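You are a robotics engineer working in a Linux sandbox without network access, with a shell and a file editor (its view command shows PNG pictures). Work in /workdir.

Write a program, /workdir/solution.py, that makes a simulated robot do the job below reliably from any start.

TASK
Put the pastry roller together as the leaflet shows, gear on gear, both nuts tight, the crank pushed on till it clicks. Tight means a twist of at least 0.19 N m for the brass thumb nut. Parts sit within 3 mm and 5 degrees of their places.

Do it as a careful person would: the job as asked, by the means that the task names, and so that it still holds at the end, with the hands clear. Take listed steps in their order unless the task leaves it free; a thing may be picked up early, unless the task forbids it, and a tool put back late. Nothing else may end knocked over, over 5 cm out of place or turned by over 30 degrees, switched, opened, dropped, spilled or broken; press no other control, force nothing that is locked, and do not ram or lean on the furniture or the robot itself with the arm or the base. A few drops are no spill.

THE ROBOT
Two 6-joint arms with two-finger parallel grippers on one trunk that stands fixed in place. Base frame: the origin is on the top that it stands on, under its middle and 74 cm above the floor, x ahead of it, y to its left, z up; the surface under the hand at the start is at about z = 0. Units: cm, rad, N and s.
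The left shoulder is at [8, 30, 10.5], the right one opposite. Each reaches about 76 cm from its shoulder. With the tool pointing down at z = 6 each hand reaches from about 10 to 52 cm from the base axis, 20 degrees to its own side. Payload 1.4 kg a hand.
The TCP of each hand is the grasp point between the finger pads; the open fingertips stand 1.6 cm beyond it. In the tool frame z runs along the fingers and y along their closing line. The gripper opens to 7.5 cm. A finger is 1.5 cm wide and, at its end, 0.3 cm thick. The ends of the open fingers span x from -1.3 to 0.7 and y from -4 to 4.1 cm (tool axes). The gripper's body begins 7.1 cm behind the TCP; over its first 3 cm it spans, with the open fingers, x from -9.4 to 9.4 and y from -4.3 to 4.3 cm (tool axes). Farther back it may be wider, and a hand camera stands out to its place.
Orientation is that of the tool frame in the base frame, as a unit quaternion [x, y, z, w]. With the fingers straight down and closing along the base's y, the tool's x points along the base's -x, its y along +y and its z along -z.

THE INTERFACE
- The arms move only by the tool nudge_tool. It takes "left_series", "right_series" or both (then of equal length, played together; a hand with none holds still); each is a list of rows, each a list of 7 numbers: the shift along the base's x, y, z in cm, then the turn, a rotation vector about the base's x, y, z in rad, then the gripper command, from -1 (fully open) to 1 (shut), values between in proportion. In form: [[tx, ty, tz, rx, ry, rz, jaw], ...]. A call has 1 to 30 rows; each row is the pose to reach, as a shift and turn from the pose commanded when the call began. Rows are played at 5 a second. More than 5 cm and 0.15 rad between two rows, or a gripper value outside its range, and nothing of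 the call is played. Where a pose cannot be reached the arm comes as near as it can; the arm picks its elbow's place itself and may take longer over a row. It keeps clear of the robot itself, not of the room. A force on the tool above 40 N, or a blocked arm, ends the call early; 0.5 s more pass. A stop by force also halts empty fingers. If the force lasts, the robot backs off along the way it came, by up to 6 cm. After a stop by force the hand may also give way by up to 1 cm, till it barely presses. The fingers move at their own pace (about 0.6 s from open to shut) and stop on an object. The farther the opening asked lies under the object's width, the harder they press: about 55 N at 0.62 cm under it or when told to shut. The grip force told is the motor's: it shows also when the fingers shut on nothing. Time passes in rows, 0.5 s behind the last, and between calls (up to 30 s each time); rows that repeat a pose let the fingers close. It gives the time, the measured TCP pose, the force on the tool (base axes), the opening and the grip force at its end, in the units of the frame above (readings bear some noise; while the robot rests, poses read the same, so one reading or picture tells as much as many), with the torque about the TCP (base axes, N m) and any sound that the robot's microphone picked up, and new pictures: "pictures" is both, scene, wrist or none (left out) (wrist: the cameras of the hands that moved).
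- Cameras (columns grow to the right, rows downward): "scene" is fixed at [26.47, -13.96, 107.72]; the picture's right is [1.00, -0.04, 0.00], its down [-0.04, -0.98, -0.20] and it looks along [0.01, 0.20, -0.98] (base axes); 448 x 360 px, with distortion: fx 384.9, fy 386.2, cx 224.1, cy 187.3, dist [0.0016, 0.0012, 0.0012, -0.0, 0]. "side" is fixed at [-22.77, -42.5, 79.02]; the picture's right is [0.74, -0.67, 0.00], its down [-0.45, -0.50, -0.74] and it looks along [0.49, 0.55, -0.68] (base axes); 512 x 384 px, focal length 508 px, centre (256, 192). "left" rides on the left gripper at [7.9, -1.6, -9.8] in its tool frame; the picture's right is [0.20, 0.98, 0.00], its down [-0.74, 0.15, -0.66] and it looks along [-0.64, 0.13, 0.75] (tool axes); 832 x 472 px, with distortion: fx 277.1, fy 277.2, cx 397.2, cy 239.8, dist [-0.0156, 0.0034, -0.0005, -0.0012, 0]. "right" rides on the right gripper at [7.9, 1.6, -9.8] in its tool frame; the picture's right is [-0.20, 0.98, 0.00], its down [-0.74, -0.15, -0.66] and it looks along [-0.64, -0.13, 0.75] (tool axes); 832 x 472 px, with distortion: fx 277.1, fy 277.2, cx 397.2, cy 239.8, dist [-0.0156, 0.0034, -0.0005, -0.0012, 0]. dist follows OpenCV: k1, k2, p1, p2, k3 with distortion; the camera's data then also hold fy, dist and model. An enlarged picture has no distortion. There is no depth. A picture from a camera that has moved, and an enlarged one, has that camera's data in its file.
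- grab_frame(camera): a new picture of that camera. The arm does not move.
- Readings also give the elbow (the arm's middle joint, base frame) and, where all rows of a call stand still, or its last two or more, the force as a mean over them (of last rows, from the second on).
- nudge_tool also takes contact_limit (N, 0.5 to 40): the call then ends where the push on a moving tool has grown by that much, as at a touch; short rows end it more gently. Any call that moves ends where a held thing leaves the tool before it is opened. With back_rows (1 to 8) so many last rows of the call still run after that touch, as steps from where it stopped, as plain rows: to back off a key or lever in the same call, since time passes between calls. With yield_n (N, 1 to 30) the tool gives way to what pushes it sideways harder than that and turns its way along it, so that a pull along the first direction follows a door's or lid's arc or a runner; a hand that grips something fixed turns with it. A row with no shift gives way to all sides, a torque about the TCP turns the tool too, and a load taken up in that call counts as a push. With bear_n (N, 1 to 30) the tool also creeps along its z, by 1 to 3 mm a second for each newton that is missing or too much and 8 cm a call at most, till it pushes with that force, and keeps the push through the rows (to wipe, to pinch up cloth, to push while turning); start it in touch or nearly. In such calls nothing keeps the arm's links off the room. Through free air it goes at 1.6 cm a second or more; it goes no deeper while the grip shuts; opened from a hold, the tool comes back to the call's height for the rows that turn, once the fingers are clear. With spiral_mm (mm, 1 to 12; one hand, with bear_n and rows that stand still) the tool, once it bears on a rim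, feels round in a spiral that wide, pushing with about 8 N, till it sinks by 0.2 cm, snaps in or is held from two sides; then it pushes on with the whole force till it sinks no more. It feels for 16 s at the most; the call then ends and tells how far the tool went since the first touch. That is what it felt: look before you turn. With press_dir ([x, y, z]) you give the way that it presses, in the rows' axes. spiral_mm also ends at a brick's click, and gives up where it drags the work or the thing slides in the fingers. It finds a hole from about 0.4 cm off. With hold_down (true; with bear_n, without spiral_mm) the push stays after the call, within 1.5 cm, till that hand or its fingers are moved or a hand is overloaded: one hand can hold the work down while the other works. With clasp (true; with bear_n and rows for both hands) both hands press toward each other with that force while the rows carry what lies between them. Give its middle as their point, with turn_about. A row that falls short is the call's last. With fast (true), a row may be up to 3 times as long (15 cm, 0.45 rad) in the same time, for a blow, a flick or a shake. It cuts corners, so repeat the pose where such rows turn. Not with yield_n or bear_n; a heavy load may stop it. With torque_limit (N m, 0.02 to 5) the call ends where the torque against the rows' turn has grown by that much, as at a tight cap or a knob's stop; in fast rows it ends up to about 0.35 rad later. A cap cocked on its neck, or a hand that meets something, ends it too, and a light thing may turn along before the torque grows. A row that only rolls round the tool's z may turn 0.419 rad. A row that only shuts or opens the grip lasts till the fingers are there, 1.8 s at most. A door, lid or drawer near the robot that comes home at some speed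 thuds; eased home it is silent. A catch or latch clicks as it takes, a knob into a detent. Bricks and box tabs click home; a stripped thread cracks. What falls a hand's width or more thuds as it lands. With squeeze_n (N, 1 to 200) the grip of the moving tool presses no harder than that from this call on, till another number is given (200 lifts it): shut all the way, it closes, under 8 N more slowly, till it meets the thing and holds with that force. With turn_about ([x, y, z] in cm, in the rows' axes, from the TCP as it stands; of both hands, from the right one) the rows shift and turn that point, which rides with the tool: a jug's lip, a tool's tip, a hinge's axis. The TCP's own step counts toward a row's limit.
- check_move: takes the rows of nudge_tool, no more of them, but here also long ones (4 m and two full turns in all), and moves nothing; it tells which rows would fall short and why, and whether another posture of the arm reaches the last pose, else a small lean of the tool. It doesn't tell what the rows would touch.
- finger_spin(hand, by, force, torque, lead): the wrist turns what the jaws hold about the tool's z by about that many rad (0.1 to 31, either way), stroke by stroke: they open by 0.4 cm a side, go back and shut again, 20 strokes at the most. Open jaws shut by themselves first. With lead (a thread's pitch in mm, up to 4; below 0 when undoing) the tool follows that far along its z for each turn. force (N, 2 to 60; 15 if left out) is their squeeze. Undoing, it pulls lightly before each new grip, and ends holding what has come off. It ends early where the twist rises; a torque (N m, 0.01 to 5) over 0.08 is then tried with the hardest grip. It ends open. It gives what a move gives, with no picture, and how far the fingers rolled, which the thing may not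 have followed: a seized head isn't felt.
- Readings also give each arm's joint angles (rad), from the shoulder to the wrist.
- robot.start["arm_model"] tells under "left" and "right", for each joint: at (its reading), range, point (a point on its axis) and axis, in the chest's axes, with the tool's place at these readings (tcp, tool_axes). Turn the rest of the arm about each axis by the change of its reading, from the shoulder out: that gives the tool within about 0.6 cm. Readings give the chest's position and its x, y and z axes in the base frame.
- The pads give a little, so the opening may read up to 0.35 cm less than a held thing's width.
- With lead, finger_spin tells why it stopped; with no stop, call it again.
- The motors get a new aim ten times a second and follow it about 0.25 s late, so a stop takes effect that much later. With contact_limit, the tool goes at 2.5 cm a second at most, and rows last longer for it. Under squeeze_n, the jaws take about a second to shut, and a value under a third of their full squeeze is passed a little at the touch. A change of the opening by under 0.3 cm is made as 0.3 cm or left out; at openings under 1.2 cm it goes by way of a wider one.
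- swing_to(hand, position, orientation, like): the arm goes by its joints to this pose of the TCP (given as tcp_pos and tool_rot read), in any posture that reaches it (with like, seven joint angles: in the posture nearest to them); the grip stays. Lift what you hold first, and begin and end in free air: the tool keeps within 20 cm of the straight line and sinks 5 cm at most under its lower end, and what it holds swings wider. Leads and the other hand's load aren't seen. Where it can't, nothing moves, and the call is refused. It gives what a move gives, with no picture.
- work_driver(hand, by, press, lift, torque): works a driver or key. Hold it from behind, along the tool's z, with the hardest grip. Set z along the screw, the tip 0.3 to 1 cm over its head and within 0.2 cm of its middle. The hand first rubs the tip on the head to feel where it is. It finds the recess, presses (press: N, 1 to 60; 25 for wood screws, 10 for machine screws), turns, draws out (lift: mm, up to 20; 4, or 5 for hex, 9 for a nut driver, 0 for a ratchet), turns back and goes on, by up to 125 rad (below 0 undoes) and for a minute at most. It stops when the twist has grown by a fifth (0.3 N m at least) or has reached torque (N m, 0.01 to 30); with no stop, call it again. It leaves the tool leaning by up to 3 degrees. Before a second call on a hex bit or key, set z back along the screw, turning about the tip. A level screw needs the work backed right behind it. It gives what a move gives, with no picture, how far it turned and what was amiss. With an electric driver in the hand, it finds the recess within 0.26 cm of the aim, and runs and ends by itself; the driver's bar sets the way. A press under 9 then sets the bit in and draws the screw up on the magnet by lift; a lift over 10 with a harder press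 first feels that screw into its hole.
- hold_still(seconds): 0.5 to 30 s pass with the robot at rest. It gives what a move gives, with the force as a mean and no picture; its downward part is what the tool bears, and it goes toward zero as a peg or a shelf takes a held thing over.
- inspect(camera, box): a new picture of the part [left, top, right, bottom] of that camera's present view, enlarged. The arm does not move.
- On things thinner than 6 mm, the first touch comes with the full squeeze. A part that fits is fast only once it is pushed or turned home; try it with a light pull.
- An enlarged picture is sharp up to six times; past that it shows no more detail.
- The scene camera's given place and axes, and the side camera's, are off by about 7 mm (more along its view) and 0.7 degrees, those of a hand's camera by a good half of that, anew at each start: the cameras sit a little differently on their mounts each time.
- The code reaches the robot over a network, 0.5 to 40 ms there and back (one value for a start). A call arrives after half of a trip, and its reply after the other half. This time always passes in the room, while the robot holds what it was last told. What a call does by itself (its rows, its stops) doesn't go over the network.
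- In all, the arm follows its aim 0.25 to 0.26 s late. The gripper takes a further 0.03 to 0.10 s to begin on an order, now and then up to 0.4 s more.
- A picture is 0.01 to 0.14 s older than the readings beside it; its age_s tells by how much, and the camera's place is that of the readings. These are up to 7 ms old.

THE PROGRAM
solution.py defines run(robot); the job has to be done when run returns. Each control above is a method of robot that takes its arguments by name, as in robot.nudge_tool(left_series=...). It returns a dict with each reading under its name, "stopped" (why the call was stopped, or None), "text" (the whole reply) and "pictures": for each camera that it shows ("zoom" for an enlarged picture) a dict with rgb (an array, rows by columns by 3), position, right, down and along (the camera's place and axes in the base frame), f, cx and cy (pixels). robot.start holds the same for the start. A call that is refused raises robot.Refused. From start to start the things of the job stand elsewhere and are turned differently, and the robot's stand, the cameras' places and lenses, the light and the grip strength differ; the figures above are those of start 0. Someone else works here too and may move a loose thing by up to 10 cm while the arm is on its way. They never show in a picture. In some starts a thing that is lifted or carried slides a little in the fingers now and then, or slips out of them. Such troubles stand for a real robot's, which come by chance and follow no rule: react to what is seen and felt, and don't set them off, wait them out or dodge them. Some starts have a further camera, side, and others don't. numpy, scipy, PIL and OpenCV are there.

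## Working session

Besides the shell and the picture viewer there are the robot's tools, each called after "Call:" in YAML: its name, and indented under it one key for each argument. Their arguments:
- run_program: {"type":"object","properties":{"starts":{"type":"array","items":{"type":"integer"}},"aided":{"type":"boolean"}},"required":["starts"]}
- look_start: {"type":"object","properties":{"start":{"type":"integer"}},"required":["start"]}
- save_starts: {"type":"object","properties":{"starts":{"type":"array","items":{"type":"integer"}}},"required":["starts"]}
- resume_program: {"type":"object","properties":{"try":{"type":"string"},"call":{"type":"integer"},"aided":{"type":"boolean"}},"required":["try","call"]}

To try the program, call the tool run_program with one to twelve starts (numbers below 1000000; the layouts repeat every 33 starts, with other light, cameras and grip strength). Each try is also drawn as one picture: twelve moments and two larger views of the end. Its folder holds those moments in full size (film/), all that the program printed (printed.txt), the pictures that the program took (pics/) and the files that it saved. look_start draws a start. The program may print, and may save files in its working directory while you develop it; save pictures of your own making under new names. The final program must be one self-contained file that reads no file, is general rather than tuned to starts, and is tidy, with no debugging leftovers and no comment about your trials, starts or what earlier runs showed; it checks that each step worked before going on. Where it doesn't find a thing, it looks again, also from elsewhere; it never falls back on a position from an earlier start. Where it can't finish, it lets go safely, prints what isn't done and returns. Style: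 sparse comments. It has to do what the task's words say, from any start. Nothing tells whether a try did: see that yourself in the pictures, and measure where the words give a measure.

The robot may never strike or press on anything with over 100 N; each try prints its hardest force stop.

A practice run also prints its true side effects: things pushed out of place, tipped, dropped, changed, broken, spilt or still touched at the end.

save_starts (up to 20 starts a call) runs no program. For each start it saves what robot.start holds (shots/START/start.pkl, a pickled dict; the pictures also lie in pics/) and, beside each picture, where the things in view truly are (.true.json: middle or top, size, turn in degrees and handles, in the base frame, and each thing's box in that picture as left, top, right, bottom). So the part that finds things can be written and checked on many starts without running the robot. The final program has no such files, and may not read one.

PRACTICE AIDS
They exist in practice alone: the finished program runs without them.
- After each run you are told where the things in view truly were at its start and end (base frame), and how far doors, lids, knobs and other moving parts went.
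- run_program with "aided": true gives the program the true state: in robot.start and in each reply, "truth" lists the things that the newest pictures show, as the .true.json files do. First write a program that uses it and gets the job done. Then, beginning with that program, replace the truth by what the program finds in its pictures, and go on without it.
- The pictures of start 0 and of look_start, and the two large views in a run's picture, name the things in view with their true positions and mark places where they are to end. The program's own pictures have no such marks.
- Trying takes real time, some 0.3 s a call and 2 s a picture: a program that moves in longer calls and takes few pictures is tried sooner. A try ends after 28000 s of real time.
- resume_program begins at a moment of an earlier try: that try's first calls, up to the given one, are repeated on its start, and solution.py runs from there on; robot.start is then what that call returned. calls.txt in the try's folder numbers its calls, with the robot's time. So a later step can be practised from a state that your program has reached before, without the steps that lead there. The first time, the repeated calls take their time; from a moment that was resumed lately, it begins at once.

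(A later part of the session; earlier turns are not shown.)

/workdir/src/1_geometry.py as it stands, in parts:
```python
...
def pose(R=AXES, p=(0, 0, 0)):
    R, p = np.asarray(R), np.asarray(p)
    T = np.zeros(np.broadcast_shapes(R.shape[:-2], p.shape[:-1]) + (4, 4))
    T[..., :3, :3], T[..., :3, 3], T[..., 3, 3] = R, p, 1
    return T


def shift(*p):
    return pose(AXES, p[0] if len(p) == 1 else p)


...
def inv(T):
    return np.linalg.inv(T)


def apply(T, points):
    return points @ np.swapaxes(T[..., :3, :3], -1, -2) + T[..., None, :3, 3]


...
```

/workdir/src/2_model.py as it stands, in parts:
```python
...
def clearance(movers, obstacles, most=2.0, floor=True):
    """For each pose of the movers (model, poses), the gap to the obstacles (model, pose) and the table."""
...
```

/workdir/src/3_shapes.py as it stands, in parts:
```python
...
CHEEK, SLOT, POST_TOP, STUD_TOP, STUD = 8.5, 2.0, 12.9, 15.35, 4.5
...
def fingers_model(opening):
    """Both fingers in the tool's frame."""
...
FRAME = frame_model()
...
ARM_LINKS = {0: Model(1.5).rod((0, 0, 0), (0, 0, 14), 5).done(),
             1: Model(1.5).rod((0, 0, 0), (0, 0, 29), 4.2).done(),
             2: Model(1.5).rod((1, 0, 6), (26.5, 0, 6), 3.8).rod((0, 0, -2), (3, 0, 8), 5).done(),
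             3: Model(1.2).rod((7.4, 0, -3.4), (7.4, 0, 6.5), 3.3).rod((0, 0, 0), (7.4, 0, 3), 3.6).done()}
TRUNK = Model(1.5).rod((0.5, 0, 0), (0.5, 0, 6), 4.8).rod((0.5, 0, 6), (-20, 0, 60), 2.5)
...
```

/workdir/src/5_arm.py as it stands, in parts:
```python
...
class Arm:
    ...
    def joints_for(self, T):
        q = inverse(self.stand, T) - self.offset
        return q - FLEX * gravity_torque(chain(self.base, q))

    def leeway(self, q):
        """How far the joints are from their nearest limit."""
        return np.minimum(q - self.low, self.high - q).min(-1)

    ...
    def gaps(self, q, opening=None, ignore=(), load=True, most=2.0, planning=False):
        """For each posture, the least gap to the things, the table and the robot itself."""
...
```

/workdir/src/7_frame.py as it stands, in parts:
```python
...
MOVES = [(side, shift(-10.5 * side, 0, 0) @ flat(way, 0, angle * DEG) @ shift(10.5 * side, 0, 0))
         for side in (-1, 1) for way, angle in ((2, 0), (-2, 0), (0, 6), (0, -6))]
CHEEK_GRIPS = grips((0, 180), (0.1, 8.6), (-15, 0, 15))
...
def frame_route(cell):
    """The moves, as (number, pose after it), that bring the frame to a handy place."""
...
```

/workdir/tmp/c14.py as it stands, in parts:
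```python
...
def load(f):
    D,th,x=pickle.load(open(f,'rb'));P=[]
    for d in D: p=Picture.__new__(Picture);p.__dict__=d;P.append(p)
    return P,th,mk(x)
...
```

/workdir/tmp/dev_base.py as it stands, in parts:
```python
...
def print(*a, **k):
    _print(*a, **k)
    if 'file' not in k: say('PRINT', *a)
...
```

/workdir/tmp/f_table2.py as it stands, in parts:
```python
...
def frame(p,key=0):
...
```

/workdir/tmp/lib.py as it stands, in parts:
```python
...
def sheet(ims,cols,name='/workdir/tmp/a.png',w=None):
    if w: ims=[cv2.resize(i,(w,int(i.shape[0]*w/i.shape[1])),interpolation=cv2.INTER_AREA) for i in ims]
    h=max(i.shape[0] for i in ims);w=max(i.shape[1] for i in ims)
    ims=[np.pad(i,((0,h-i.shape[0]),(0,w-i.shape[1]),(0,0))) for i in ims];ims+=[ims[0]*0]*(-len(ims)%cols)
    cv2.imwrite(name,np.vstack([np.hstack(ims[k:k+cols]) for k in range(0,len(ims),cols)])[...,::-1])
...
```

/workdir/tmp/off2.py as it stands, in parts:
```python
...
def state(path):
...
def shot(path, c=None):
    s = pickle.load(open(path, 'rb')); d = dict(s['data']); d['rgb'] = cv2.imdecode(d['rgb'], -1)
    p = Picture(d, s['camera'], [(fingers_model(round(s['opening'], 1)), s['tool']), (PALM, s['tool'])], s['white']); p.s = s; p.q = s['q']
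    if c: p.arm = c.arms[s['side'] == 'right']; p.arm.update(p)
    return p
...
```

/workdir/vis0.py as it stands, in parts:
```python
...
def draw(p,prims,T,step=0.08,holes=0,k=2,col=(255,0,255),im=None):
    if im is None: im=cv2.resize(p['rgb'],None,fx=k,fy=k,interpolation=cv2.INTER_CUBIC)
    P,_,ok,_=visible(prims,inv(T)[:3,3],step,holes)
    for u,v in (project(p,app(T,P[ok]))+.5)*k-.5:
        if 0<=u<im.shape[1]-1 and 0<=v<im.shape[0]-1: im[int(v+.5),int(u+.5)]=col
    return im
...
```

View /workdir/tmp/a.png

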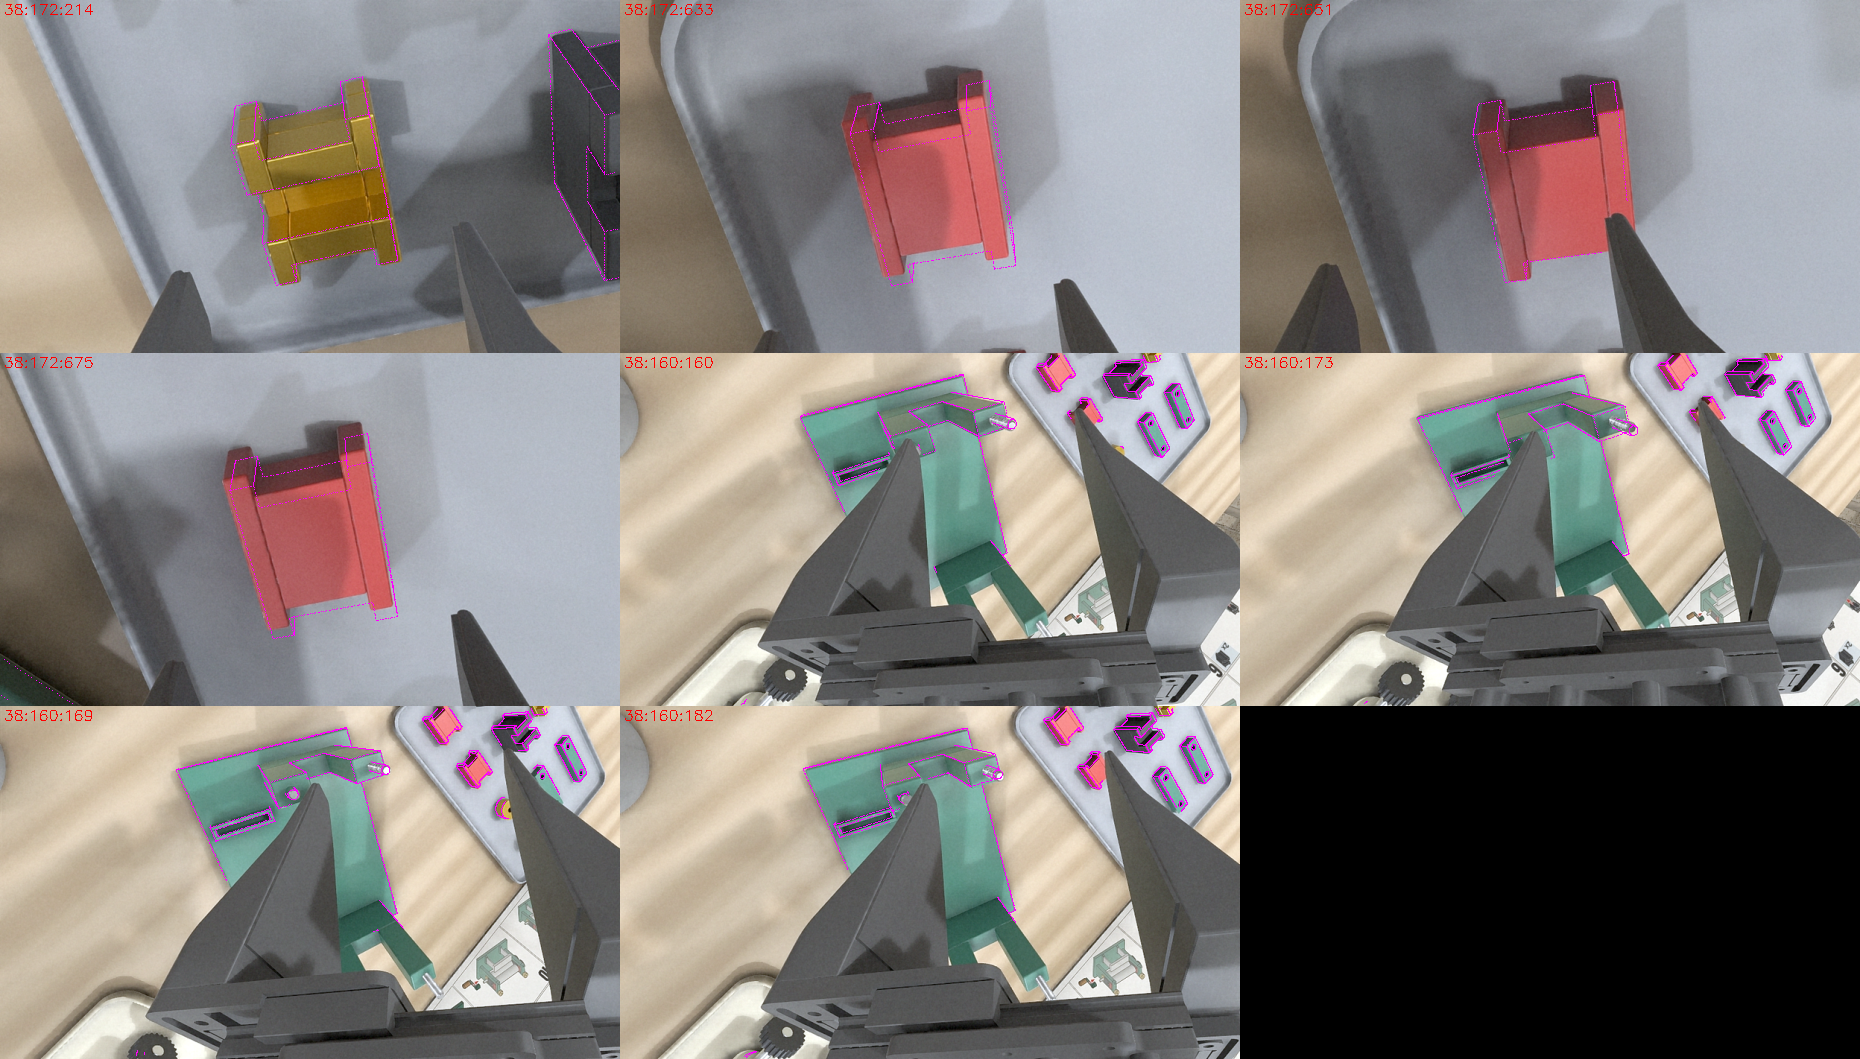

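```bash
cd /workdir && awk -F'[][ ]' '($2>=136 && $2<=176)||($2>=545 && $2<=580)' runs/038_start172/log.txt | grep -E "learn|note|  ! |PRINT" | cut -c1-260; echo; awk -F'[][ ]' '$2>=72 && $2<=240' runs/038_start160/log.txt | grep -E "learn|note|  ! |PRINT|grip" | cut -c1-260; grep -h note runs/03[568]*/log.txt | sed 's/^[^]]*] *//' | sed 's/[0-9.]\+/N/g' | sort | uniq -c | sort -rn | cut -c1-330 | head -20
```

```text
[136 408s 445]     learn [-0.07 -0.12 -0.15] [ 2.11 -4.14 -0.98 -2.7   0.55  1.54] [  3.59  -6.13 -10.84   5.13  -2.22   3.22]
[137 412s 450]     learn [-0.05  0.07  0.04] [-3.88  0.72  0.81 -2.04  2.28 -3.61] [  4.65  -8.2  -11.33   3.78  -1.95   3.98]
[147 435s 471]     learn [-0.06 -0.11  0.11] [ 3.67  6.23 -3.15 -0.16 -2.57  4.02] [0. 0. 0. 0. 0. 0.]
[155 461s 496]     learn [-0.01  0.03 -0.02] [-1.54  1.41 -2.65  2.98  0.81  0.64] [ 2.94  4.98 -2.52 -0.13 -2.06  3.21]
[161 479s 514]     learn [-0.01 -0.1  -0.  ] [ 3.5   3.01 -3.83  1.41 -1.1  -2.56] [ 1.7   6.11 -4.63  2.26 -1.41  3.73]
[164 489s 524]     learn [ 0.03 -0.    0.1 ] [ 1.76  1.18  2.63 -1.26 -2.35  2.08] [ 4.5   8.52 -7.7   3.39 -2.29  1.68]
[167 496s 532] PRINT Mishap: the feed table is not in its place.
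[174 519s 568]     learn [-0.    0.06  0.68] [ 28.76 -36.7   46.36 -41.37 -25.87  13.9 ] [0. 0. 0. 0. 0. 0.]
[553 1557s 1730]     learn [ 0.04 -0.04  0.05] [ 1.71 -1.31  2.82 -1.61  0.66 -1.06] [0. 0. 0. 0. 0. 0.]
[555 1563s 1743]   note 8 1.8 ['stopped in row 5 (right hand): the held thing left the tool; the commanded pose is now the measured one'] {'stopped in row 5 (right hand)': 'the held thing left the tool; the commanded pose is now the measured one'}
[555 1563s 1743]   ! nudge_tool stopped in row 5 (right hand): the held thing left the tool; the commanded pose is now the measured one []
[559 1576s 1755]     learn [-0.11  0.04 -0.22] [-0.05 -2.54 -4.78 -0.12 -5.3   4.5 ] [ 1.37 -1.05  2.26 -1.29  0.53 -0.85]
[565 1596s 1785]     learn [-0.06  0.08 -0.07] [-4.26  2.47 -5.12  4.25  0.78 -2.49] [ 1.33 -3.08 -1.56 -1.38 -3.71  2.75]
[568 1606s 1809]     learn [ 0.16 -0.04  0.17] [ 3.31 -0.61  6.16 -0.06  2.16 -0.16] [-2.08 -1.1  -5.66  2.02 -3.08  0.76]
[571 1614s 1819] PRINT Mishap: the short roller is not in its place.
[578 1638s 1850]     learn [ 0.45 -0.02  0.95] [ 18.33 -61.29  66.19 -45.34  -6.07  21.26] [0. 0. 0. 0. 0. 0.]

[73 269s 343] frame grip right 4 3 [8.6 2.  9.6] [ 1. -0. -0.]
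[77 282s 354]     learn [-0.08 -0.03  0.09] [-1.17  3.49 -1.65 -0.59  0.03 -3.96] [0. 0. 0. 0. 0. 0.]
[89 306s 384] frame grip left 13 12 [-8.34  2.    9.57] [-0.97  0.    0.26]
[93 320s 396]     learn [-0.07 -0.   -0.21] [ 0.56 -4.34 -2.46 -0.82  1.94 -1.56] [0. 0. 0. 0. 0. 0.]
[94 324s 399]     learn [ 0.    0.04 -0.1 ] [-1.05 -0.51 -3.58  2.98  0.    3.26] [ 0.45 -3.47 -1.97 -0.66  1.55 -1.25]
[128 381s 480] frame grip left 6 5 [8.4 2.  9.6] [-1.  0. -0.]
[132 394s 491]     learn [0.07 0.12 0.15] [-3.65  8.35 -4.89  3.08  0.21 -3.76] [-0.07 -3.73 -3.76  0.83  1.55  0.38]
[133 397s 493]     learn [-0.05 -0.07  0.09] [ 2.66  2.27  0.76  0.69 -0.92  2.56] [-3.    2.95 -7.67  3.3   1.72 -2.63]
[157 438s 551] frame grip right 10 9 [-8.34  2.    9.57] [-0.97  0.    0.26]
[162 457s 569]     learn [ 0.11 -0.31  0.61] [  4.06  13.4    3.42 -13.65   1.27   1.43] [-0.94  2.79 -1.32 -0.48  0.02 -3.17]
[164 465s 579]     learn [ 0.07 -0.27  0.58] [ 3.78 13.62  0.51 -9.25 -1.22  2.38] [  2.31  13.51   1.42 -11.39   1.03  -2.02]
[166 473s 588]     learn [ 0.06 -0.25  0.55] [  3.34  11.11   3.95 -12.06  -0.83   2.28] [  4.2   20.32   1.68 -16.02   0.43  -0.83]
[170 487s 602] frame grip right 10 9 [-8.34  2.    9.57] [-0.97  0.    0.26]
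[175 506s 623]     learn [0.51 1.72 0.94] [ -0.13  -4.77  15.81  65.49  -5.98 -11.91] [  5.54  24.77   3.26 -20.84   0.09   0.08]
[177 514s 632]     learn [0.37 1.57 1.04] [ -0.56   4.3    4.58  68.13  -9.17 -15.73] [ 5.43 20.95 15.91 31.55 -4.69 -9.45]
[179 522s 640]     learn [0.33 1.56 1.05] [ -0.44   6.34   0.45  71.88 -11.85 -14.52] [  5.15  23.1   18.2   40.    -9.28 -17.32]
[183 536s 654] frame grip right 10 9 [-8.34  2.    9.57] [-0.97  0.    0.26]
[185 546s 661] PRINT Mishap: the right arm did not get through: it is held back.
[193 572s 683] frame grip right 10 9 [-8.34  2.    9.57] [-0.97  0.    0.26]
[198 592s 699]     learn [-0.15 -0.11  0.63] [  2.42  15.29  -6.06   0.78 -13.22  -4.35] [0. 0. 0. 0. 0. 0.]
[200 600s 708]     learn [-0.14 -0.12  0.6 ] [ -0.24   2.98  18.15 -21.16  -4.61   3.26] [  1.93  12.23  -4.85   0.63 -10.57  -3.48]
[202 608s 715]     learn [-0.25 -0.14  0.54] [  1.37   4.05  10.89 -17.52 -15.39  -3.71] [  1.81  13.72   4.23  -9.95 -12.88  -1.85]
[206 622s 728] frame grip right 10 9 [-8.34  2.    9.57] [-0.97  0.    0.26]
[211 641s 746]     learn [1.05 1.41 0.94] [  5.86   2.71  11.4   60.19  13.97 -11.83] [  2.36  15.34   8.58 -16.96 -19.03  -3.34]
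[213 649s 754]     learn [0.82 1.33 1.01] [  6.18   6.57   5.    61.39   1.24 -10.66] [  7.05  17.51  17.71  31.19  -7.86 -12.8 ]
[215 657s 762]     learn [0.77 1.32 1.01] [ 5.48  5.7   6.34 60.26  0.61 -6.94] [ 10.14  20.79  20.21  40.    -7.24 -18.13]
[219 672s 776] frame grip right 10 9 [-8.34  2.    9.57] [-0.97  0.    0.26]
[221 681s 783] PRINT Mishap: the right arm did not get through: it is held back.
[229 706s 803] frame grip right 10 9 [-8.34  2.    9.57] [-0.97  0.    0.26]
[234 726s 819]     learn [ 0.01 -0.1  -0.4 ] [ 0.03 -6.1  -2.33 -3.32  2.29 -0.48] [0. 0. 0. 0. 0. 0.]
[236 733s 826]     learn [-0.14 -0.07 -0.17] [-2.18 -1.24 -3.18 -1.32 -0.22  0.  ] [ 0.03 -4.88 -1.86 -2.66  1.83 -0.39]
[238 741s 833]     learn [-0.11 -0.05  0.19] [-1.62  3.75  1.19 -4.19 -0.68 -2.83] [-1.07 -5.5  -3.45 -3.32  1.72 -0.38]
     24 note N N ['heard: snap'] {'heard': 'snap'}
      7 note N N ['stopped in row N (left hand): the held thing left the tool; the commanded pose is now the measured one'] {'stopped in row N (left hand)': 'the held thing left the tool; the commanded pose is now the measured one'}
      6 note N N ['stopped in row N (right hand): the held thing left the tool; the commanded pose is now the measured one'] {'stopped in row N (right hand)': 'the held thing left the tool; the commanded pose is now the measured one'}
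      4 note N N ['stops so far: N'] {'stops so far': N}
      3 note N N ["right hand out of reach, approached as far as the arm can: row N (row N: the arm can't take that pose from this posture; short by N cm and N rad)"] {}
      1 note N N ['right hand out of reach, approached as far as the arm can: row N (row N: joint N at its end (N is at the shoulder); short by N cm and N rad)'] {}
      1 note N N ['heard: snap', 'stops so far: N', 'stopped in row N (left hand): the arm was blocked (hand on something outside); the commanded pose is now the measured one'] {'heard': 'snap', 'stops so far': N, 'stopped in row N (left hand)': 'the arm was blocked (hand on something outside); the commanded pose is now the meas
```

```bash
cd /workdir && grep -rh "joints allow" runs/*/printed.txt runs/*/log.txt 2>/dev/null | head -3 | cut -c1-400; sed -n '/^LOW/,$p' src/1_geometry.py | head -120; grep -n "LOW\b" src/1_geometry.py src/2_model.py | head
```

```text
left joints allow a turn about the tool's z of: [2.094, -2.094]
dict_keys(['stopped', 'text', 'time', 'left_tcp_pos', 'left_tool_rot', 'left_force', 'left_mean force', 'left_wrist_torque', 'left_opening', 'left_finger_force', 'left_joint angles', 'left_elbow', 'right_tcp_pos', 'right_tool_rot', 'right_force', 'right_mean force', 'right_wrist_torque', 'right_opening', 'right_finger_force', 'right_joint angles', 'right_elbow', "left joints allow a turn about the
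[374 964s 108]   short 19 964.0 ["left joints allow a turn about the tool's z of: [1.745, -2.793]"] ['stopped', 'text', 'time', 'chest position', 'chest axes', 'truth', 'pictures']
LOW = np.array([-2.5, -1.536, -1.536, -1.536, -1.536, -2.059])
HIGH = np.array([2.5, 2.059, 1.483, 1.536, 1.536, 2.059])
STIFFNESS = np.array([8000, 8000, 8000, 1000, 1000, 1000.0])
FRICTION_LAG = np.array([4, 7, 9, 7, 7.5, 8]) * 1e-3
FLEX = np.array([0, 0.8, 1, 5, 14, 7]) * 1e-5
HOME = pose(rot(np.pi * Y), (33.6, 0, 11.5))  # here the tool's position is read rightly
ERROR_MEANS = np.r_[0, 0.005, -0.002, np.zeros(7), -0.017, np.zeros(7)]  # joint offsets, stand, camera mount
ERROR_SIZES = np.r_[[0.007] * 3, [0.05] * 3, [2] * 3, 0.004, 0.007, 0.001, [0.4] * 3, [0.005] * 3]


def chain(stand, q):
    """The poses of the six joints and of the tool."""
    T, poses = stand, []
    for i in range(6):
        T = T @ pose(rot(q[..., i, None] * JOINT_AXES[i]), LINKS[i])
        poses.append(T)
    return np.stack(poses + [T @ FLANGE], -3)


def forward(stand, q):
    return chain(stand, q)[..., 6, :, :]


def inverse(stand, T):
    """Joint angles for a tool pose; out of reach gives angles beyond the limits."""
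    F = inv(stand) @ T @ inv(FLANGE)
    w = F[..., :3, 3]
    yaw = np.arctan2(w[..., 1], w[..., 0])
    M = rot(-yaw[..., None] * Z) @ F[..., :3, :3]
    pitch = np.arctan2(-M[..., 2, 0], M[..., 0, 0])
    pitch = wrap(pitch - 1) + 1
    r = norm(w[..., :2]) - LINKS[1, 0] - LINKS[4, 0] * np.cos(pitch)
    z = w[..., 2] - LINKS[1, 2] + LINKS[4, 0] * np.sin(pitch)
    upper, fore = norm(LINKS[2]), norm(LINKS[3])
    bend = np.arccos(np.clip((r * r + z * z - upper ** 2 - fore ** 2) / (2 * upper * fore), -1, 1))
    shoulder = np.arctan2(r, z) - np.arctan2(fore * np.sin(bend), upper + fore * np.cos(bend))
    elbow = np.where(bend > 0, bend - np.arctan2(LINKS[3, 0], LINKS[3, 2]), -3)
    return np.stack([yaw, shoulder, elbow, pitch - shoulder - elbow, np.arcsin(np.clip(M[..., 1, 0], -1, 1)),
                     np.arctan2(-M[..., 1, 2], M[..., 1, 1])], -1)


def jacobian(links, point):
    axes = np.einsum('...jab,jb->...ja', links[..., :6, :3, :3], JOINT_AXES)
    arms = point[..., None, :] - links[..., :6, :3, 3]
    return np.swapaxes(np.concatenate([np.cross(axes, arms), axes], -1), -1, -2)


def gravity_torque(links):
    torque = 0
    for link, point, weight in ((1, LINKS[2], 12), (2, LINKS[3], 10), (6, (-3.5, 0, -11), 10)):
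        centre = apply(links[..., link, :, :], np.array([point]))[..., 0, :]
        torque = torque - weight * jacobian(links, centre)[..., 2, :] * (np.arange(6) <= link)
    return torque
src/1_geometry.py:123:LOW = np.array([-2.5, -1.536, -1.536, -1.536, -1.536, -2.059])
```

```bash
cd /workdir && awk -F'[][ ]' '($2>=174 && $2<=250)||($2>=571 && $2<=640)' runs/038_start172/log.txt | grep -E "learn|note|  ! |PRINT|FETCH|laid" | cut -c1-200; cat > tmp/q2.py <<'E'
exec(open('/workdir/tmp/off2.py').read())
for n in (174,190,214,239,578,595,633,651,675):
    try: s=pickle.load(open('/workdir/runs/038_start172/shots/%04d.pkl'%n,'rb'))
    except Exception: continue
    print(n,s['side'],s['q'],s['tool'][:3,3],s['tool'][:3,2])
E
python tmp/q2.py
```

```text
[174 519s 568]     learn [-0.    0.06  0.68] [ 28.76 -36.7   46.36 -41.37 -25.87  13.9 ] [0. 0. 0. 0. 0. 0.]
[176 525s 576] laid [-0.01 -0.02  0.18]
[188 559s 612] FETCH feed table right [-0.17  0.    7.28] [ 0.17  0.   -0.98] [  0.   0. 180.] False
[191 573s 623]     learn [-0.07  0.09  0.81] [ 16.75 -35.58  50.8  -47.97 -19.01  10.77] [0. 0. 0. 0. 0. 0.]
[192 576s 625]     learn [0.08 0.13 0.22] [ 7.93 -6.11 12.16 -6.11 -5.1   1.46] [ 13.4  -28.47  40.   -38.38 -15.21   8.62]
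[193 579s 628]     learn [0.02 0.19 0.23] [ 4.26 -6.32 12.7  -6.31 -7.02  4.83] [ 17.36 -31.52  40.   -40.   -17.76   9.35]
[199 601s 661]     learn [0.02 0.11 0.46] [-2.98 19.72 -5.65  7.14  0.42 -5.91] [0. 0. 0. 0. 0. 0.]
[202 606s 670]     learn [ 0.07 -0.    0.2 ] [ 3.72 11.08 -5.58  7.15 -4.75 -1.95] [-2.38 15.78 -4.52  5.71  0.33 -4.73]
[204 610s 677]     learn [-0.09  0.02 -0.01] [-2.7  -0.15 -0.26 -2.88  1.64 -2.07] [ 0.59 24.64 -8.98 11.43 -3.47 -6.29]
[205 613s 682]     learn [0.05 0.06 0.03] [-1.35 -1.22  2.51 -0.13  0.58 -2.13] [-1.57 24.52 -9.19  9.12 -2.16 -7.94]
[206 616s 687]     learn [-0.    0.05  0.01] [-0.8  -0.73  1.19 -0.26 -1.31  0.93] [-2.24 23.91 -7.94  9.05 -1.87 -9.01]
[211 622s 694] FETCH bearing right [-0.   -0.63  2.1 ] [ 0.  0. -1.] [  0.   0. 180.] False
[215 636s 706]     learn [0.21 0.12 0.49] [  1.1  -55.49 116.45 -96.49   6.64 -15.76] [0. 0. 0. 0. 0. 0.]
[216 640s 708]     learn [0.11 0.32 0.92] [  1.45 -13.05  59.52 -46.51  -0.9    0.22] [  0.88 -40.    40.   -40.     5.31 -12.61]
[217 643s 711]     learn [0.04 0.41 1.12] [ -2.14 -14.02  68.71 -53.76   3.27  -1.13] [  1.61 -40.    40.   -40.     4.86 -12.5 ]
[217 643s 711] PRINT Mishap: the hand did not get down to the bearing.
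[236 708s 767] FETCH bearing right [-0.   -0.63  2.1 ] [ 0.  0. -1.] [  0.   0. 180.] False
[242 732s 785]     learn [-0.09 -0.01  0.59] [ -1.4   20.84 -12.89   5.9   -0.17  -2.45] [0. 0. 0. 0. 0. 0.]
[243 735s 787]     learn [-0.01  0.11  0.18] [ 0.81  7.69 -5.85  7.14 -3.62  3.57] [ -1.12  16.67 -10.31   4.72  -0.14  -1.96]
[248 750s 805]     learn [ 0.03 -0.01  0.32] [-5.02  0.62 12.23 -7.69 10.11 -5.61] [0. 0. 0. 0. 0. 0.]
[571 1614s 1819] PRINT Mishap: the short roller is not in its place.
[578 1638s 1850]     learn [ 0.45 -0.02  0.95] [ 18.33 -61.29  66.19 -45.34  -6.07  21.26] [0. 0. 0. 0. 0. 0.]
[580 1644s 1857] laid [ 0.32 -0.03  0.48]
[592 1682s 1900] FETCH short roller right [-0.   0.   0.6] [ 0.  0. -1.] [-10.   0.   0.] False
[596 1701s 1915]     learn [ 0.23 -0.07  0.83] [ 24.42 -51.77  57.65 -50.37 -11.12  26.1 ] [0. 0. 0. 0. 0. 0.]
[597 1704s 1918]     learn [0.4  0.07 0.42] [  5.9  -12.    24.29 -12.05  -1.33   5.32] [ 19.54 -40.    40.   -40.    -8.89  20.88]
[598 1708s 1921]     learn [0.35 0.1  0.44] [ -0.7  -10.1   24.84 -14.77   1.72  -1.24] [ 22.49 -40.    40.   -40.    -9.56  23.54]
[604 1726s 1943]     learn [ 0.49 -0.02  0.62] [-1.54  8.88  9.26  9.74 18.55  1.74] [0. 0. 0. 0. 0. 0.]
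[607 1730s 1950]     learn [ 0.23 -0.1   0.18] [ 5.19  4.76  0.73  6.6   4.18 -1.51] [-1.23  7.11  7.41  7.79 14.84  1.39]
[609 1734s 1955]     learn [-0.08 -0.01  0.04] [-0.49  4.75 -2.22 -1.16 -1.21  3.17] [ 2.92 10.92  7.99 13.07 18.18  0.18]
[610 1737s 1959]     learn [-0.05  0.12  0.01] [-4.92  0.74 -0.16  0.66 -0.02 -1.11] [ 2.53 14.72  6.22 12.15 17.22  2.72]
[611 1741s 1963]     learn [ 0.02 -0.02  0.07] [ 1.21 -1.41  4.03 -3.2   0.08 -1.26] [ 0.07 15.09  6.14 12.48 17.21  2.16]
[619 1762s 2016]     learn [0.09 0.01 0.01] [ 1.18 -0.63  0.23  2.58  0.3   3.28] [ 0.55 14.53  7.76 11.2  17.24  1.66]
[622 1767s 2023]     learn [-0.03 -0.01 -0.03] [ 2.73  0.16 -0.84  0.55 -4.13 -6.01] [ 1.5  14.02  7.94 13.26 17.48  4.28]
[624 1771s 2028]     learn [-0.07  0.02 -0.08] [-5.07 -1.95 -1.1  -1.27  4.6  -1.61] [ 3.68 14.15  7.27 13.7  14.17 -0.53]
[625 1774s 2032]     learn [-0.01 -0.02 -0.09] [ 3.65  1.29 -4.46  3.04 -4.84  2.88] [-0.38 12.59  6.39 12.68 17.86 -1.82]
[626 1777s 2037]     learn [-0.06 -0.08 -0.05] [ 0.64 -0.49 -0.79 -2.45  1.31 -3.64] [ 1.45 13.24  4.16 14.2  15.44 -0.38]
[631 1783s 2045] FETCH pressure block right [0.   0.1  2.25] [-0. -0. -1.] [0. 0. 0.] False
[634 1794s 2054]     learn [ 0.47 -0.03  1.08] [ 10.   -28.65  82.59 -87.94   4.1    9.45] [0. 0. 0. 0. 0. 0.]
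[635 1797s 2057]     learn [ 0.02 -0.07  0.4 ] [  1.54 -19.38  41.57 -49.35   0.58   0.86] [  8.   -22.92  40.   -40.     3.28   7.56]
[636 1801s 2059]     learn [-0.02 -0.02  0.72] [  1.88 -10.7   42.52 -52.13  -3.74   5.01] [  8.77 -32.61  40.   -40.     3.57   7.99]
[636 1801s 2059] PRINT Mishap: the hand did not get down to the pressure block.
190 right [ 1.117 -0.455  0.571  1.281  0.164 -0.994] [ 15.517 -17.628  12.076] [-0.115  0.131 -0.985]
214 right [ 1.318  0.817 -0.731  1.407 -0.005 -1.804] [24.316 13.415  7.396] [ 0.001 -0.041 -0.999]
595 right [ 0.299 -0.347  0.726  1.194 -0.027  1.299] [ 20.956 -22.363   7.436] [-0.089 -0.038 -0.995]
633 right [ 1.01   0.403 -0.065  1.162 -0.001  1.02 ] [23.476  0.622  7.705] [-0.017 -0.032 -0.999]
651 right [1.009 0.38  0.021 1.134 0.008 1.021] [22.537 -0.717  6.515] [-0.043 -0.057 -0.997]
675 right [ 0.869  0.503 -0.19   1.133  0.003  0.881] [30.002  0.513  7.138] [ 0.009  0.018 -1.   ]
```

View /workdir/runs/038_start172/film/08_1801s.png

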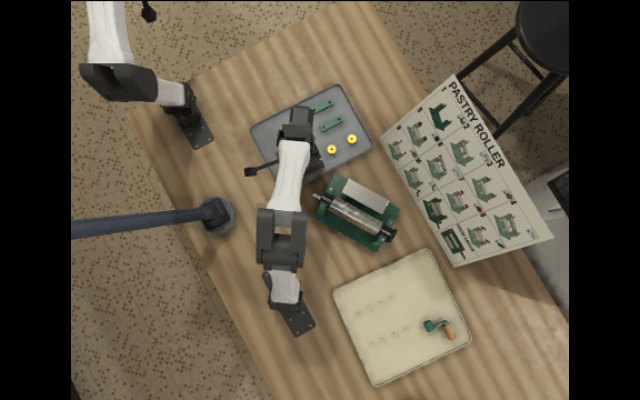

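```bash
cd /workdir && cat > tmp/q2.py <<'E'
exec(open('/workdir/tmp/off2.py').read())
c=state('/workdir/runs/038_start160/state_192.pkl');arm=c.arms[1]
ims=[]
for n in (160,173,196,209,232):
    p=shot('/workdir/runs/038_start160/shots/%04d.pkl'%n);s=p.s;F=s['things'][0][1]
    tips=apply(inv(F)@s['tool'],np.array([(0,y*s['opening']/2,1.6) for y in (-1,1)]))
    print(n,s['side'],s['q'],s['opening'],tips.ravel())
    p.hand=[];ims.append(draw(p,[(FRAME,F),(fingers_model(round(s['opening'],1)),s['tool'])],900/p.size[0]))
sheet(ims[::2][:2]+ims[-1:],2)
for g in shift(-CHEEK,SLOT,0)@CHEEK_GRIPS:
    if abs(g[0,0]+.97)<.02 and g[2,0]>.2:
        for h in (8.5,6,5.3,3,0):
            q=arm.joints_for(shift(0,0,h)@c.frame.pose@g)[None]
            body=arm.body(q,7.5);o=c.arms[0]
            print(h,q,arm.leeway(q),[float(clearance([b],[(FRAME,c.frame.pose)],9,floor=False)[0].round(2)) for b in body],[float(clearance([b],o.body(o.parked)+[(ARM_LINKS[0],o.stand),(TRUNK,np.eye(4))],19,floor=False)[0].round(2)) for b in body])
E
OMP_NUM_THREADS=1 python tmp/q2.py; ls runs/038_start160/film; sed -n 150,172p runs/038_start160/calls.txt | tr '\n' ';'
```

```text
160 right [ 1.22   0.316 -0.159  0.738  0.254  1.668] 7.51 [-8.774 -0.499 14.802 -8.662  6.091 18.402]
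173 right [ 1.224  0.335 -0.151  0.703  0.255  1.67 ] 7.47 [-9.197  0.162 14.085 -9.105  6.689 17.716]
196 right [ 1.218  0.316 -0.17   0.74   0.258  1.663] 7.51 [-8.789 -0.42  15.228 -8.672  6.129 18.902]
209 right [ 1.221  0.325 -0.145  0.707  0.233  1.67 ] 7.51 [-8.719  0.063 14.078 -8.595  6.614 17.749]
232 right [ 1.226  0.307 -0.159  0.74   0.251  1.674] 7.51 [-8.994 -0.621 15.196 -8.873  5.947 18.835]
8.5 [[ 1.222  0.972 -3.01   3.455  0.255  1.667]] [-1.998] [9.0, 9.0, 9.0, 9.0, 9.0, 9.0] [10.12, 12.91, 11.27, 3.96, 14.03, 19.0]
6 [[ 1.223  1.011 -3.011  3.416  0.255  1.667]] [-1.959] [9.0, 9.0, 9.0, 9.0, 9.0, 9.0] [9.67, 12.67, 10.76, 3.76, 13.61, 19.0]
5.3 [[ 1.223  1.022 -3.011  3.404  0.255  1.667]] [-1.947] [9.0, 9.0, 9.0, 9.0, 9.0, 9.0] [9.58, 12.64, 10.65, 3.68, 13.56, 19.0]
3 [[ 1.223  0.858 -0.946  1.49   0.255  1.667]] [-0.033] [0.35, 3.08, 7.58, 9.0, 9.0, 8.99] [9.24, 10.35, 4.64, 3.8, 14.12, 14.73]
0 [[ 1.223  0.807 -0.731  1.326  0.255  1.668]] [0.131] [0.35, 0.56, 5.3, 9.0, 9.0, 6.78] [6.39, 10.22, 5.29, 4.19, 15.31, 14.28]
00_0s.png
01_59s.png
02_124s.png
03_241s.png
04_347s.png
05_536s.png
06_723s.png
07_1033s.png
08_1217s.png
09_1503s.png
10_1756s.png
11_2070s.png
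150 423.7 s nudge_tool;151 425.7 s nudge_tool;152 427.2 s nudge_tool;153 428.8 s nudge_tool;154 430.3 s nudge_tool;155 432.9 s nudge_tool;156 432.9 s inspect;157 437.5 s nudge_tool;158 444.2 s nudge_tool;159 446.7 s nudge_tool;160 446.7 s inspect;161 453.7 s nudge_tool;162 456.6 s nudge_tool;163 463.1 s nudge_tool;164 464.7 s nudge_tool;165 471.2 s nudge_tool;166 472.8 s nudge_tool;167 475.7 s nudge_tool;168 480.1 s nudge_tool;169 480.1 s inspect;170 486.9 s nudge_tool;171 493.6 s nudge_tool;172 496.1 s nudge_tool;
```

View /workdir/tmp/a.png

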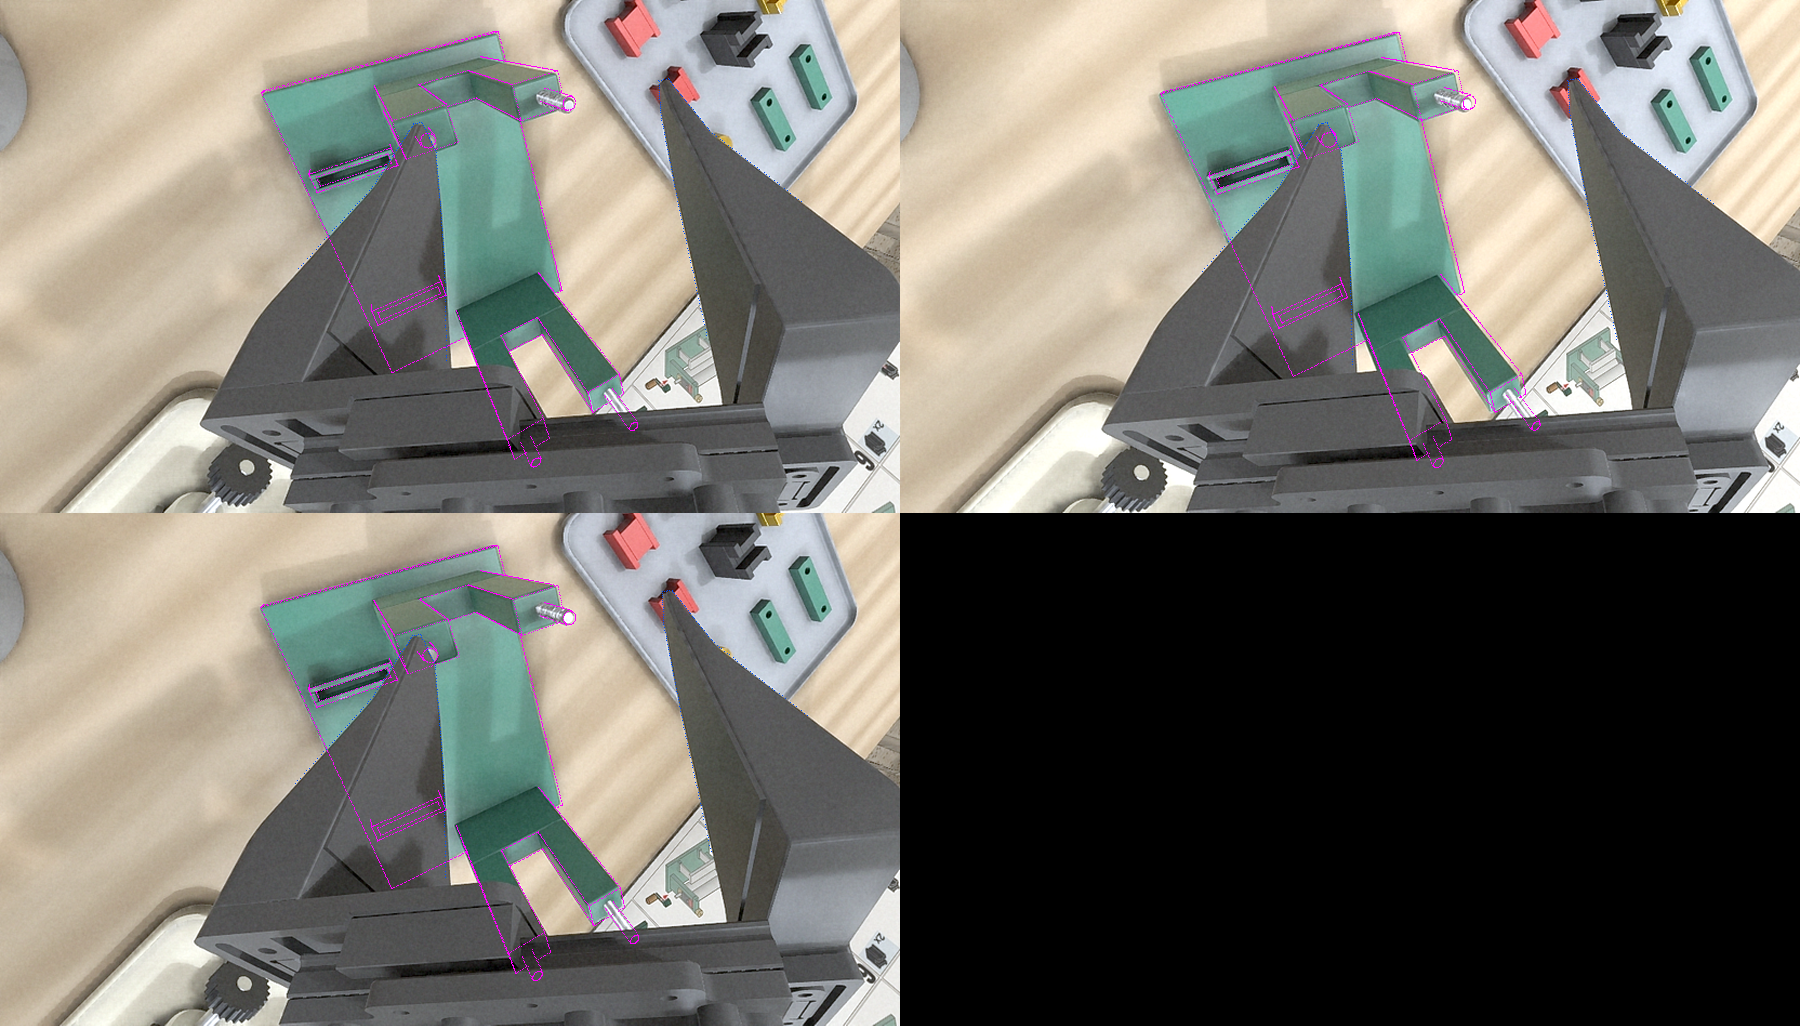

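View /workdir/runs/038_start160/film/06_723s.png

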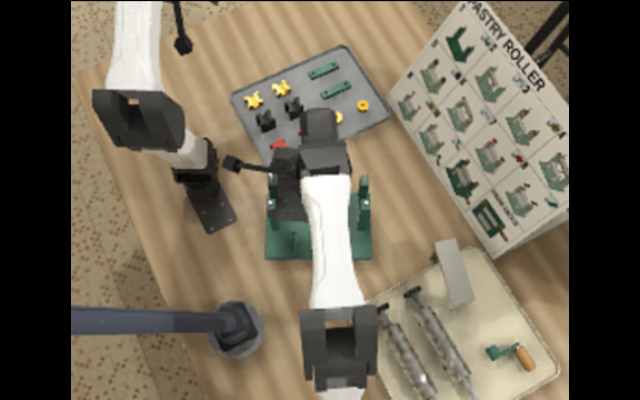

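```bash
cd /workdir && cat > tmp/q2.py <<'E'
exec(open('/workdir/tmp/off2.py').read())
cell=state('/workdir/runs/038_start160/state_192.pkl')
for a in cell.arms: a.q=a.goal=a.parked
route = frame_route(cell);side=MOVES[route[0][0]][0]
poses=np.array([cell.frame.pose] + [T for _, T in route])
for arm, grip in itertools.product(cell.arms, shift(side * CHEEK, SLOT, 0) @ CHEEK_GRIPS):
    q = arm.joints_for(poses @ grip)
    print(arm.side,grip[:3,0],arm.leeway(q).round(2),arm.gaps(q, 7.5, [cell.frame]).round(1),arm.gaps(q[:1], 7.5).round(2),arm.leeway(arm.joints_for(shift(np.outer([5.3,7,8.5],Z))@poses[0]@grip)).round(2))
E
OMP_NUM_THREADS=1 python tmp/q2.py; grep -h " down " runs/03[3-8]*/log.txt | awk -F'[][]' '{print $4}' | awk '{if ($3>0.45) print}' ; grep -h " down " runs/03[3-8]*/log.txt | wc -l; ls tmp/*.py | tr '\n' ' '; grep -l "frame_route" tmp/*.py
```

```text
left [-0.966  0.    -0.259] [0.42 0.41 0.4  0.38 0.37 0.35 0.32 0.29 0.27 0.25] [ 0.8  2.   2.   2.   2.   0.7  0.  -0.1 -1.8 -3.1] [0.34] [0.22 0.15 0.1 ]
left [-1.  0. -0.] [0.27 0.28 0.28 0.29 0.29 0.3  0.3  0.3  0.3  0.3 ] [ 2.   2.   2.   2.   2.   2.   2.   2.   1.1 -0.2] [0.35] [ 0.06 -0.   -0.06]
left [-0.966  0.     0.259] [0.12 0.13 0.15 0.17 0.19 0.21 0.24 0.26 0.28 0.3 ] [2.  2.  2.  2.  2.  2.  2.  2.  2.  1.5] [0.35] [-0.09 -0.16 -0.22]
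left [ 0.966 -0.    -0.259] [-0.75 -0.55 -0.36 -0.18 -0.02  0.13  0.22  0.25  0.27  0.29] [2. 2. 2. 2. 2. 2. 2. 2. 2. 2.] [0.35] [-0.75 -0.75 -0.75]
left [ 1. -0. -0.] [-0.61 -0.36 -0.14  0.04  0.2   0.29  0.3   0.3   0.3   0.3 ] [ 0.1  0.5  1.3  2.   2.   2.   2.   2.   1.4 -0.5] [0.08] [-0.62 -0.62 -0.62]
left [ 0.966 -0.     0.259] [-0.42 -0.12  0.1   0.27  0.34  0.34  0.33  0.3   0.28  0.26] [-1.7 -1.6 -0.7  2.   1.8  0.6  0.8  0.8 -1.  -2.9] [-1.68] [-0.43 -0.43 -0.43]
right [-0.966  0.    -0.259] [-1.99 -0.18 -0.    0.11  0.19  0.27  0.34  0.39  0.38  0.37] [-4.5 -1.2  1.4  2.   2.   2.   1.3 -0.3 -2.1 -3.9] [-4.52] [-2.08 -2.1  -2.12]
right [-1.  0. -0.] [-0.08  0.02  0.09  0.15  0.19  0.23  0.26  0.28  0.29  0.3 ] [-0.9 -0.3  1.   2.   2.   2.   2.   2.   1.4 -0.4] [-0.9] [-2.   -2.03 -2.05]
right [-0.966  0.     0.259] [0.13 0.14 0.15 0.15 0.15 0.15 0.15 0.14 0.17 0.2 ] [2.  2.  2.  2.  2.  2.  2.  2.  2.  1.5] [0.35] [-1.95 -1.97 -2.  ]
right [ 0.966 -0.    -0.259] [-0.14  0.04  0.1   0.14  0.16  0.17  0.15  0.02  0.08  0.14] [1.5 1.6 2.  2.  2.  2.  2.  2.  2.  2. ] [0.35] [-1.92 -1.95 -1.97]
right [ 1. -0. -0.] [-1.89 -0.15  0.04  0.13  0.2   0.25  0.28  0.17  0.23  0.29] [-1.5 -0.9 -0.9  1.6  2.   2.   2.   2.   1.4 -0.5] [-1.49] [-1.98 -2.   -2.02]
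right [ 0.966 -0.     0.259] [-1.96 -1.97 -0.06  0.1   0.21  0.3   0.37  0.3   0.36  0.4 ] [ 0.8  0.6 -2.1  0.4  1.8  0.6  0.8  0.8 -1.  -2.9] [0.78] [-2.05 -2.07 -2.1 ]
0.27 0.31 5.  
0.51 2.03 5.4 
-0.05  0.43  5.06
0.94 1.89 5.42
-0.07  0.12  0.6 
81
tmp/c1.py tmp/c10.py tmp/c11.py tmp/c12.py tmp/c13.py tmp/c14.py tmp/c15.py tmp/c2.py tmp/c3.py tmp/c4.py tmp/c5.py tmp/c6.py tmp/c7.py tmp/c8.py tmp/c9.py tmp/dev_base.py tmp/dev_run.py tmp/dev_survey.py tmp/e1.py tmp/e2.py tmp/e3.py tmp/ed.py tmp/exA.py tmp/f_cal.py tmp/f_cal2.py tmp/f_finger.py tmp/f_frame.py tmp/f_frame2.py tmp/f_parts.py tmp/f_roller.py tmp/f_roller2.py tmp/f_roller3.py tmp/f_roller4.py tmp/f_sock.py tmp/f_table.py tmp/f_table2.py tmp/final.py tmp/final_candidate_1.py tmp/h1.py tmp/h2.py tmp/h3.py tmp/k1.py tmp/k2.py tmp/k3.py tmp/k4.py tmp/k5.py tmp/k6.py tmp/k7.py tmp/k8.py tmp/lay.py tmp/lay2.py tmp/lib.py tmp/n1.py tmp/n2.py tmp/n3.py tmp/o1.py tmp/o2.py tmp/o3.py tmp/o4.py tmp/o5.py tmp/o6.py tmp/o7.py tmp/o8.py tmp/o_cal.py tmp/off.py tmp/off2.py tmp/p1.py tmp/p2.py tmp/p3.py tmp/pv.py tmp/q1.py tmp/q2.py tmp/q3.py tmp/q4.py tmp/r1.py tmp/r12.py tmp/r2.py tmp/st.py tmp/st2.py tmp/st3.py tmp/sub.py tmp/t1.py tmp/t10.py tmp/t11.py tmp/t11b.py tmp/t12.py tmp/t2.py tmp/t3.py tmp/t4.py tmp/t5.py tmp/t6.py tmp/t7.py tmp/t8.py tmp/t9.py tmp/v.py tmp/v3.py tmp/v4.py tmp/vv.py tmp/x1.py tmp/x2.py tmp/x3.py tmp/z1.py tmp/final_candidate_1.py
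tmp/q2.py
tmp/t4.py
tmp/t9.py
```

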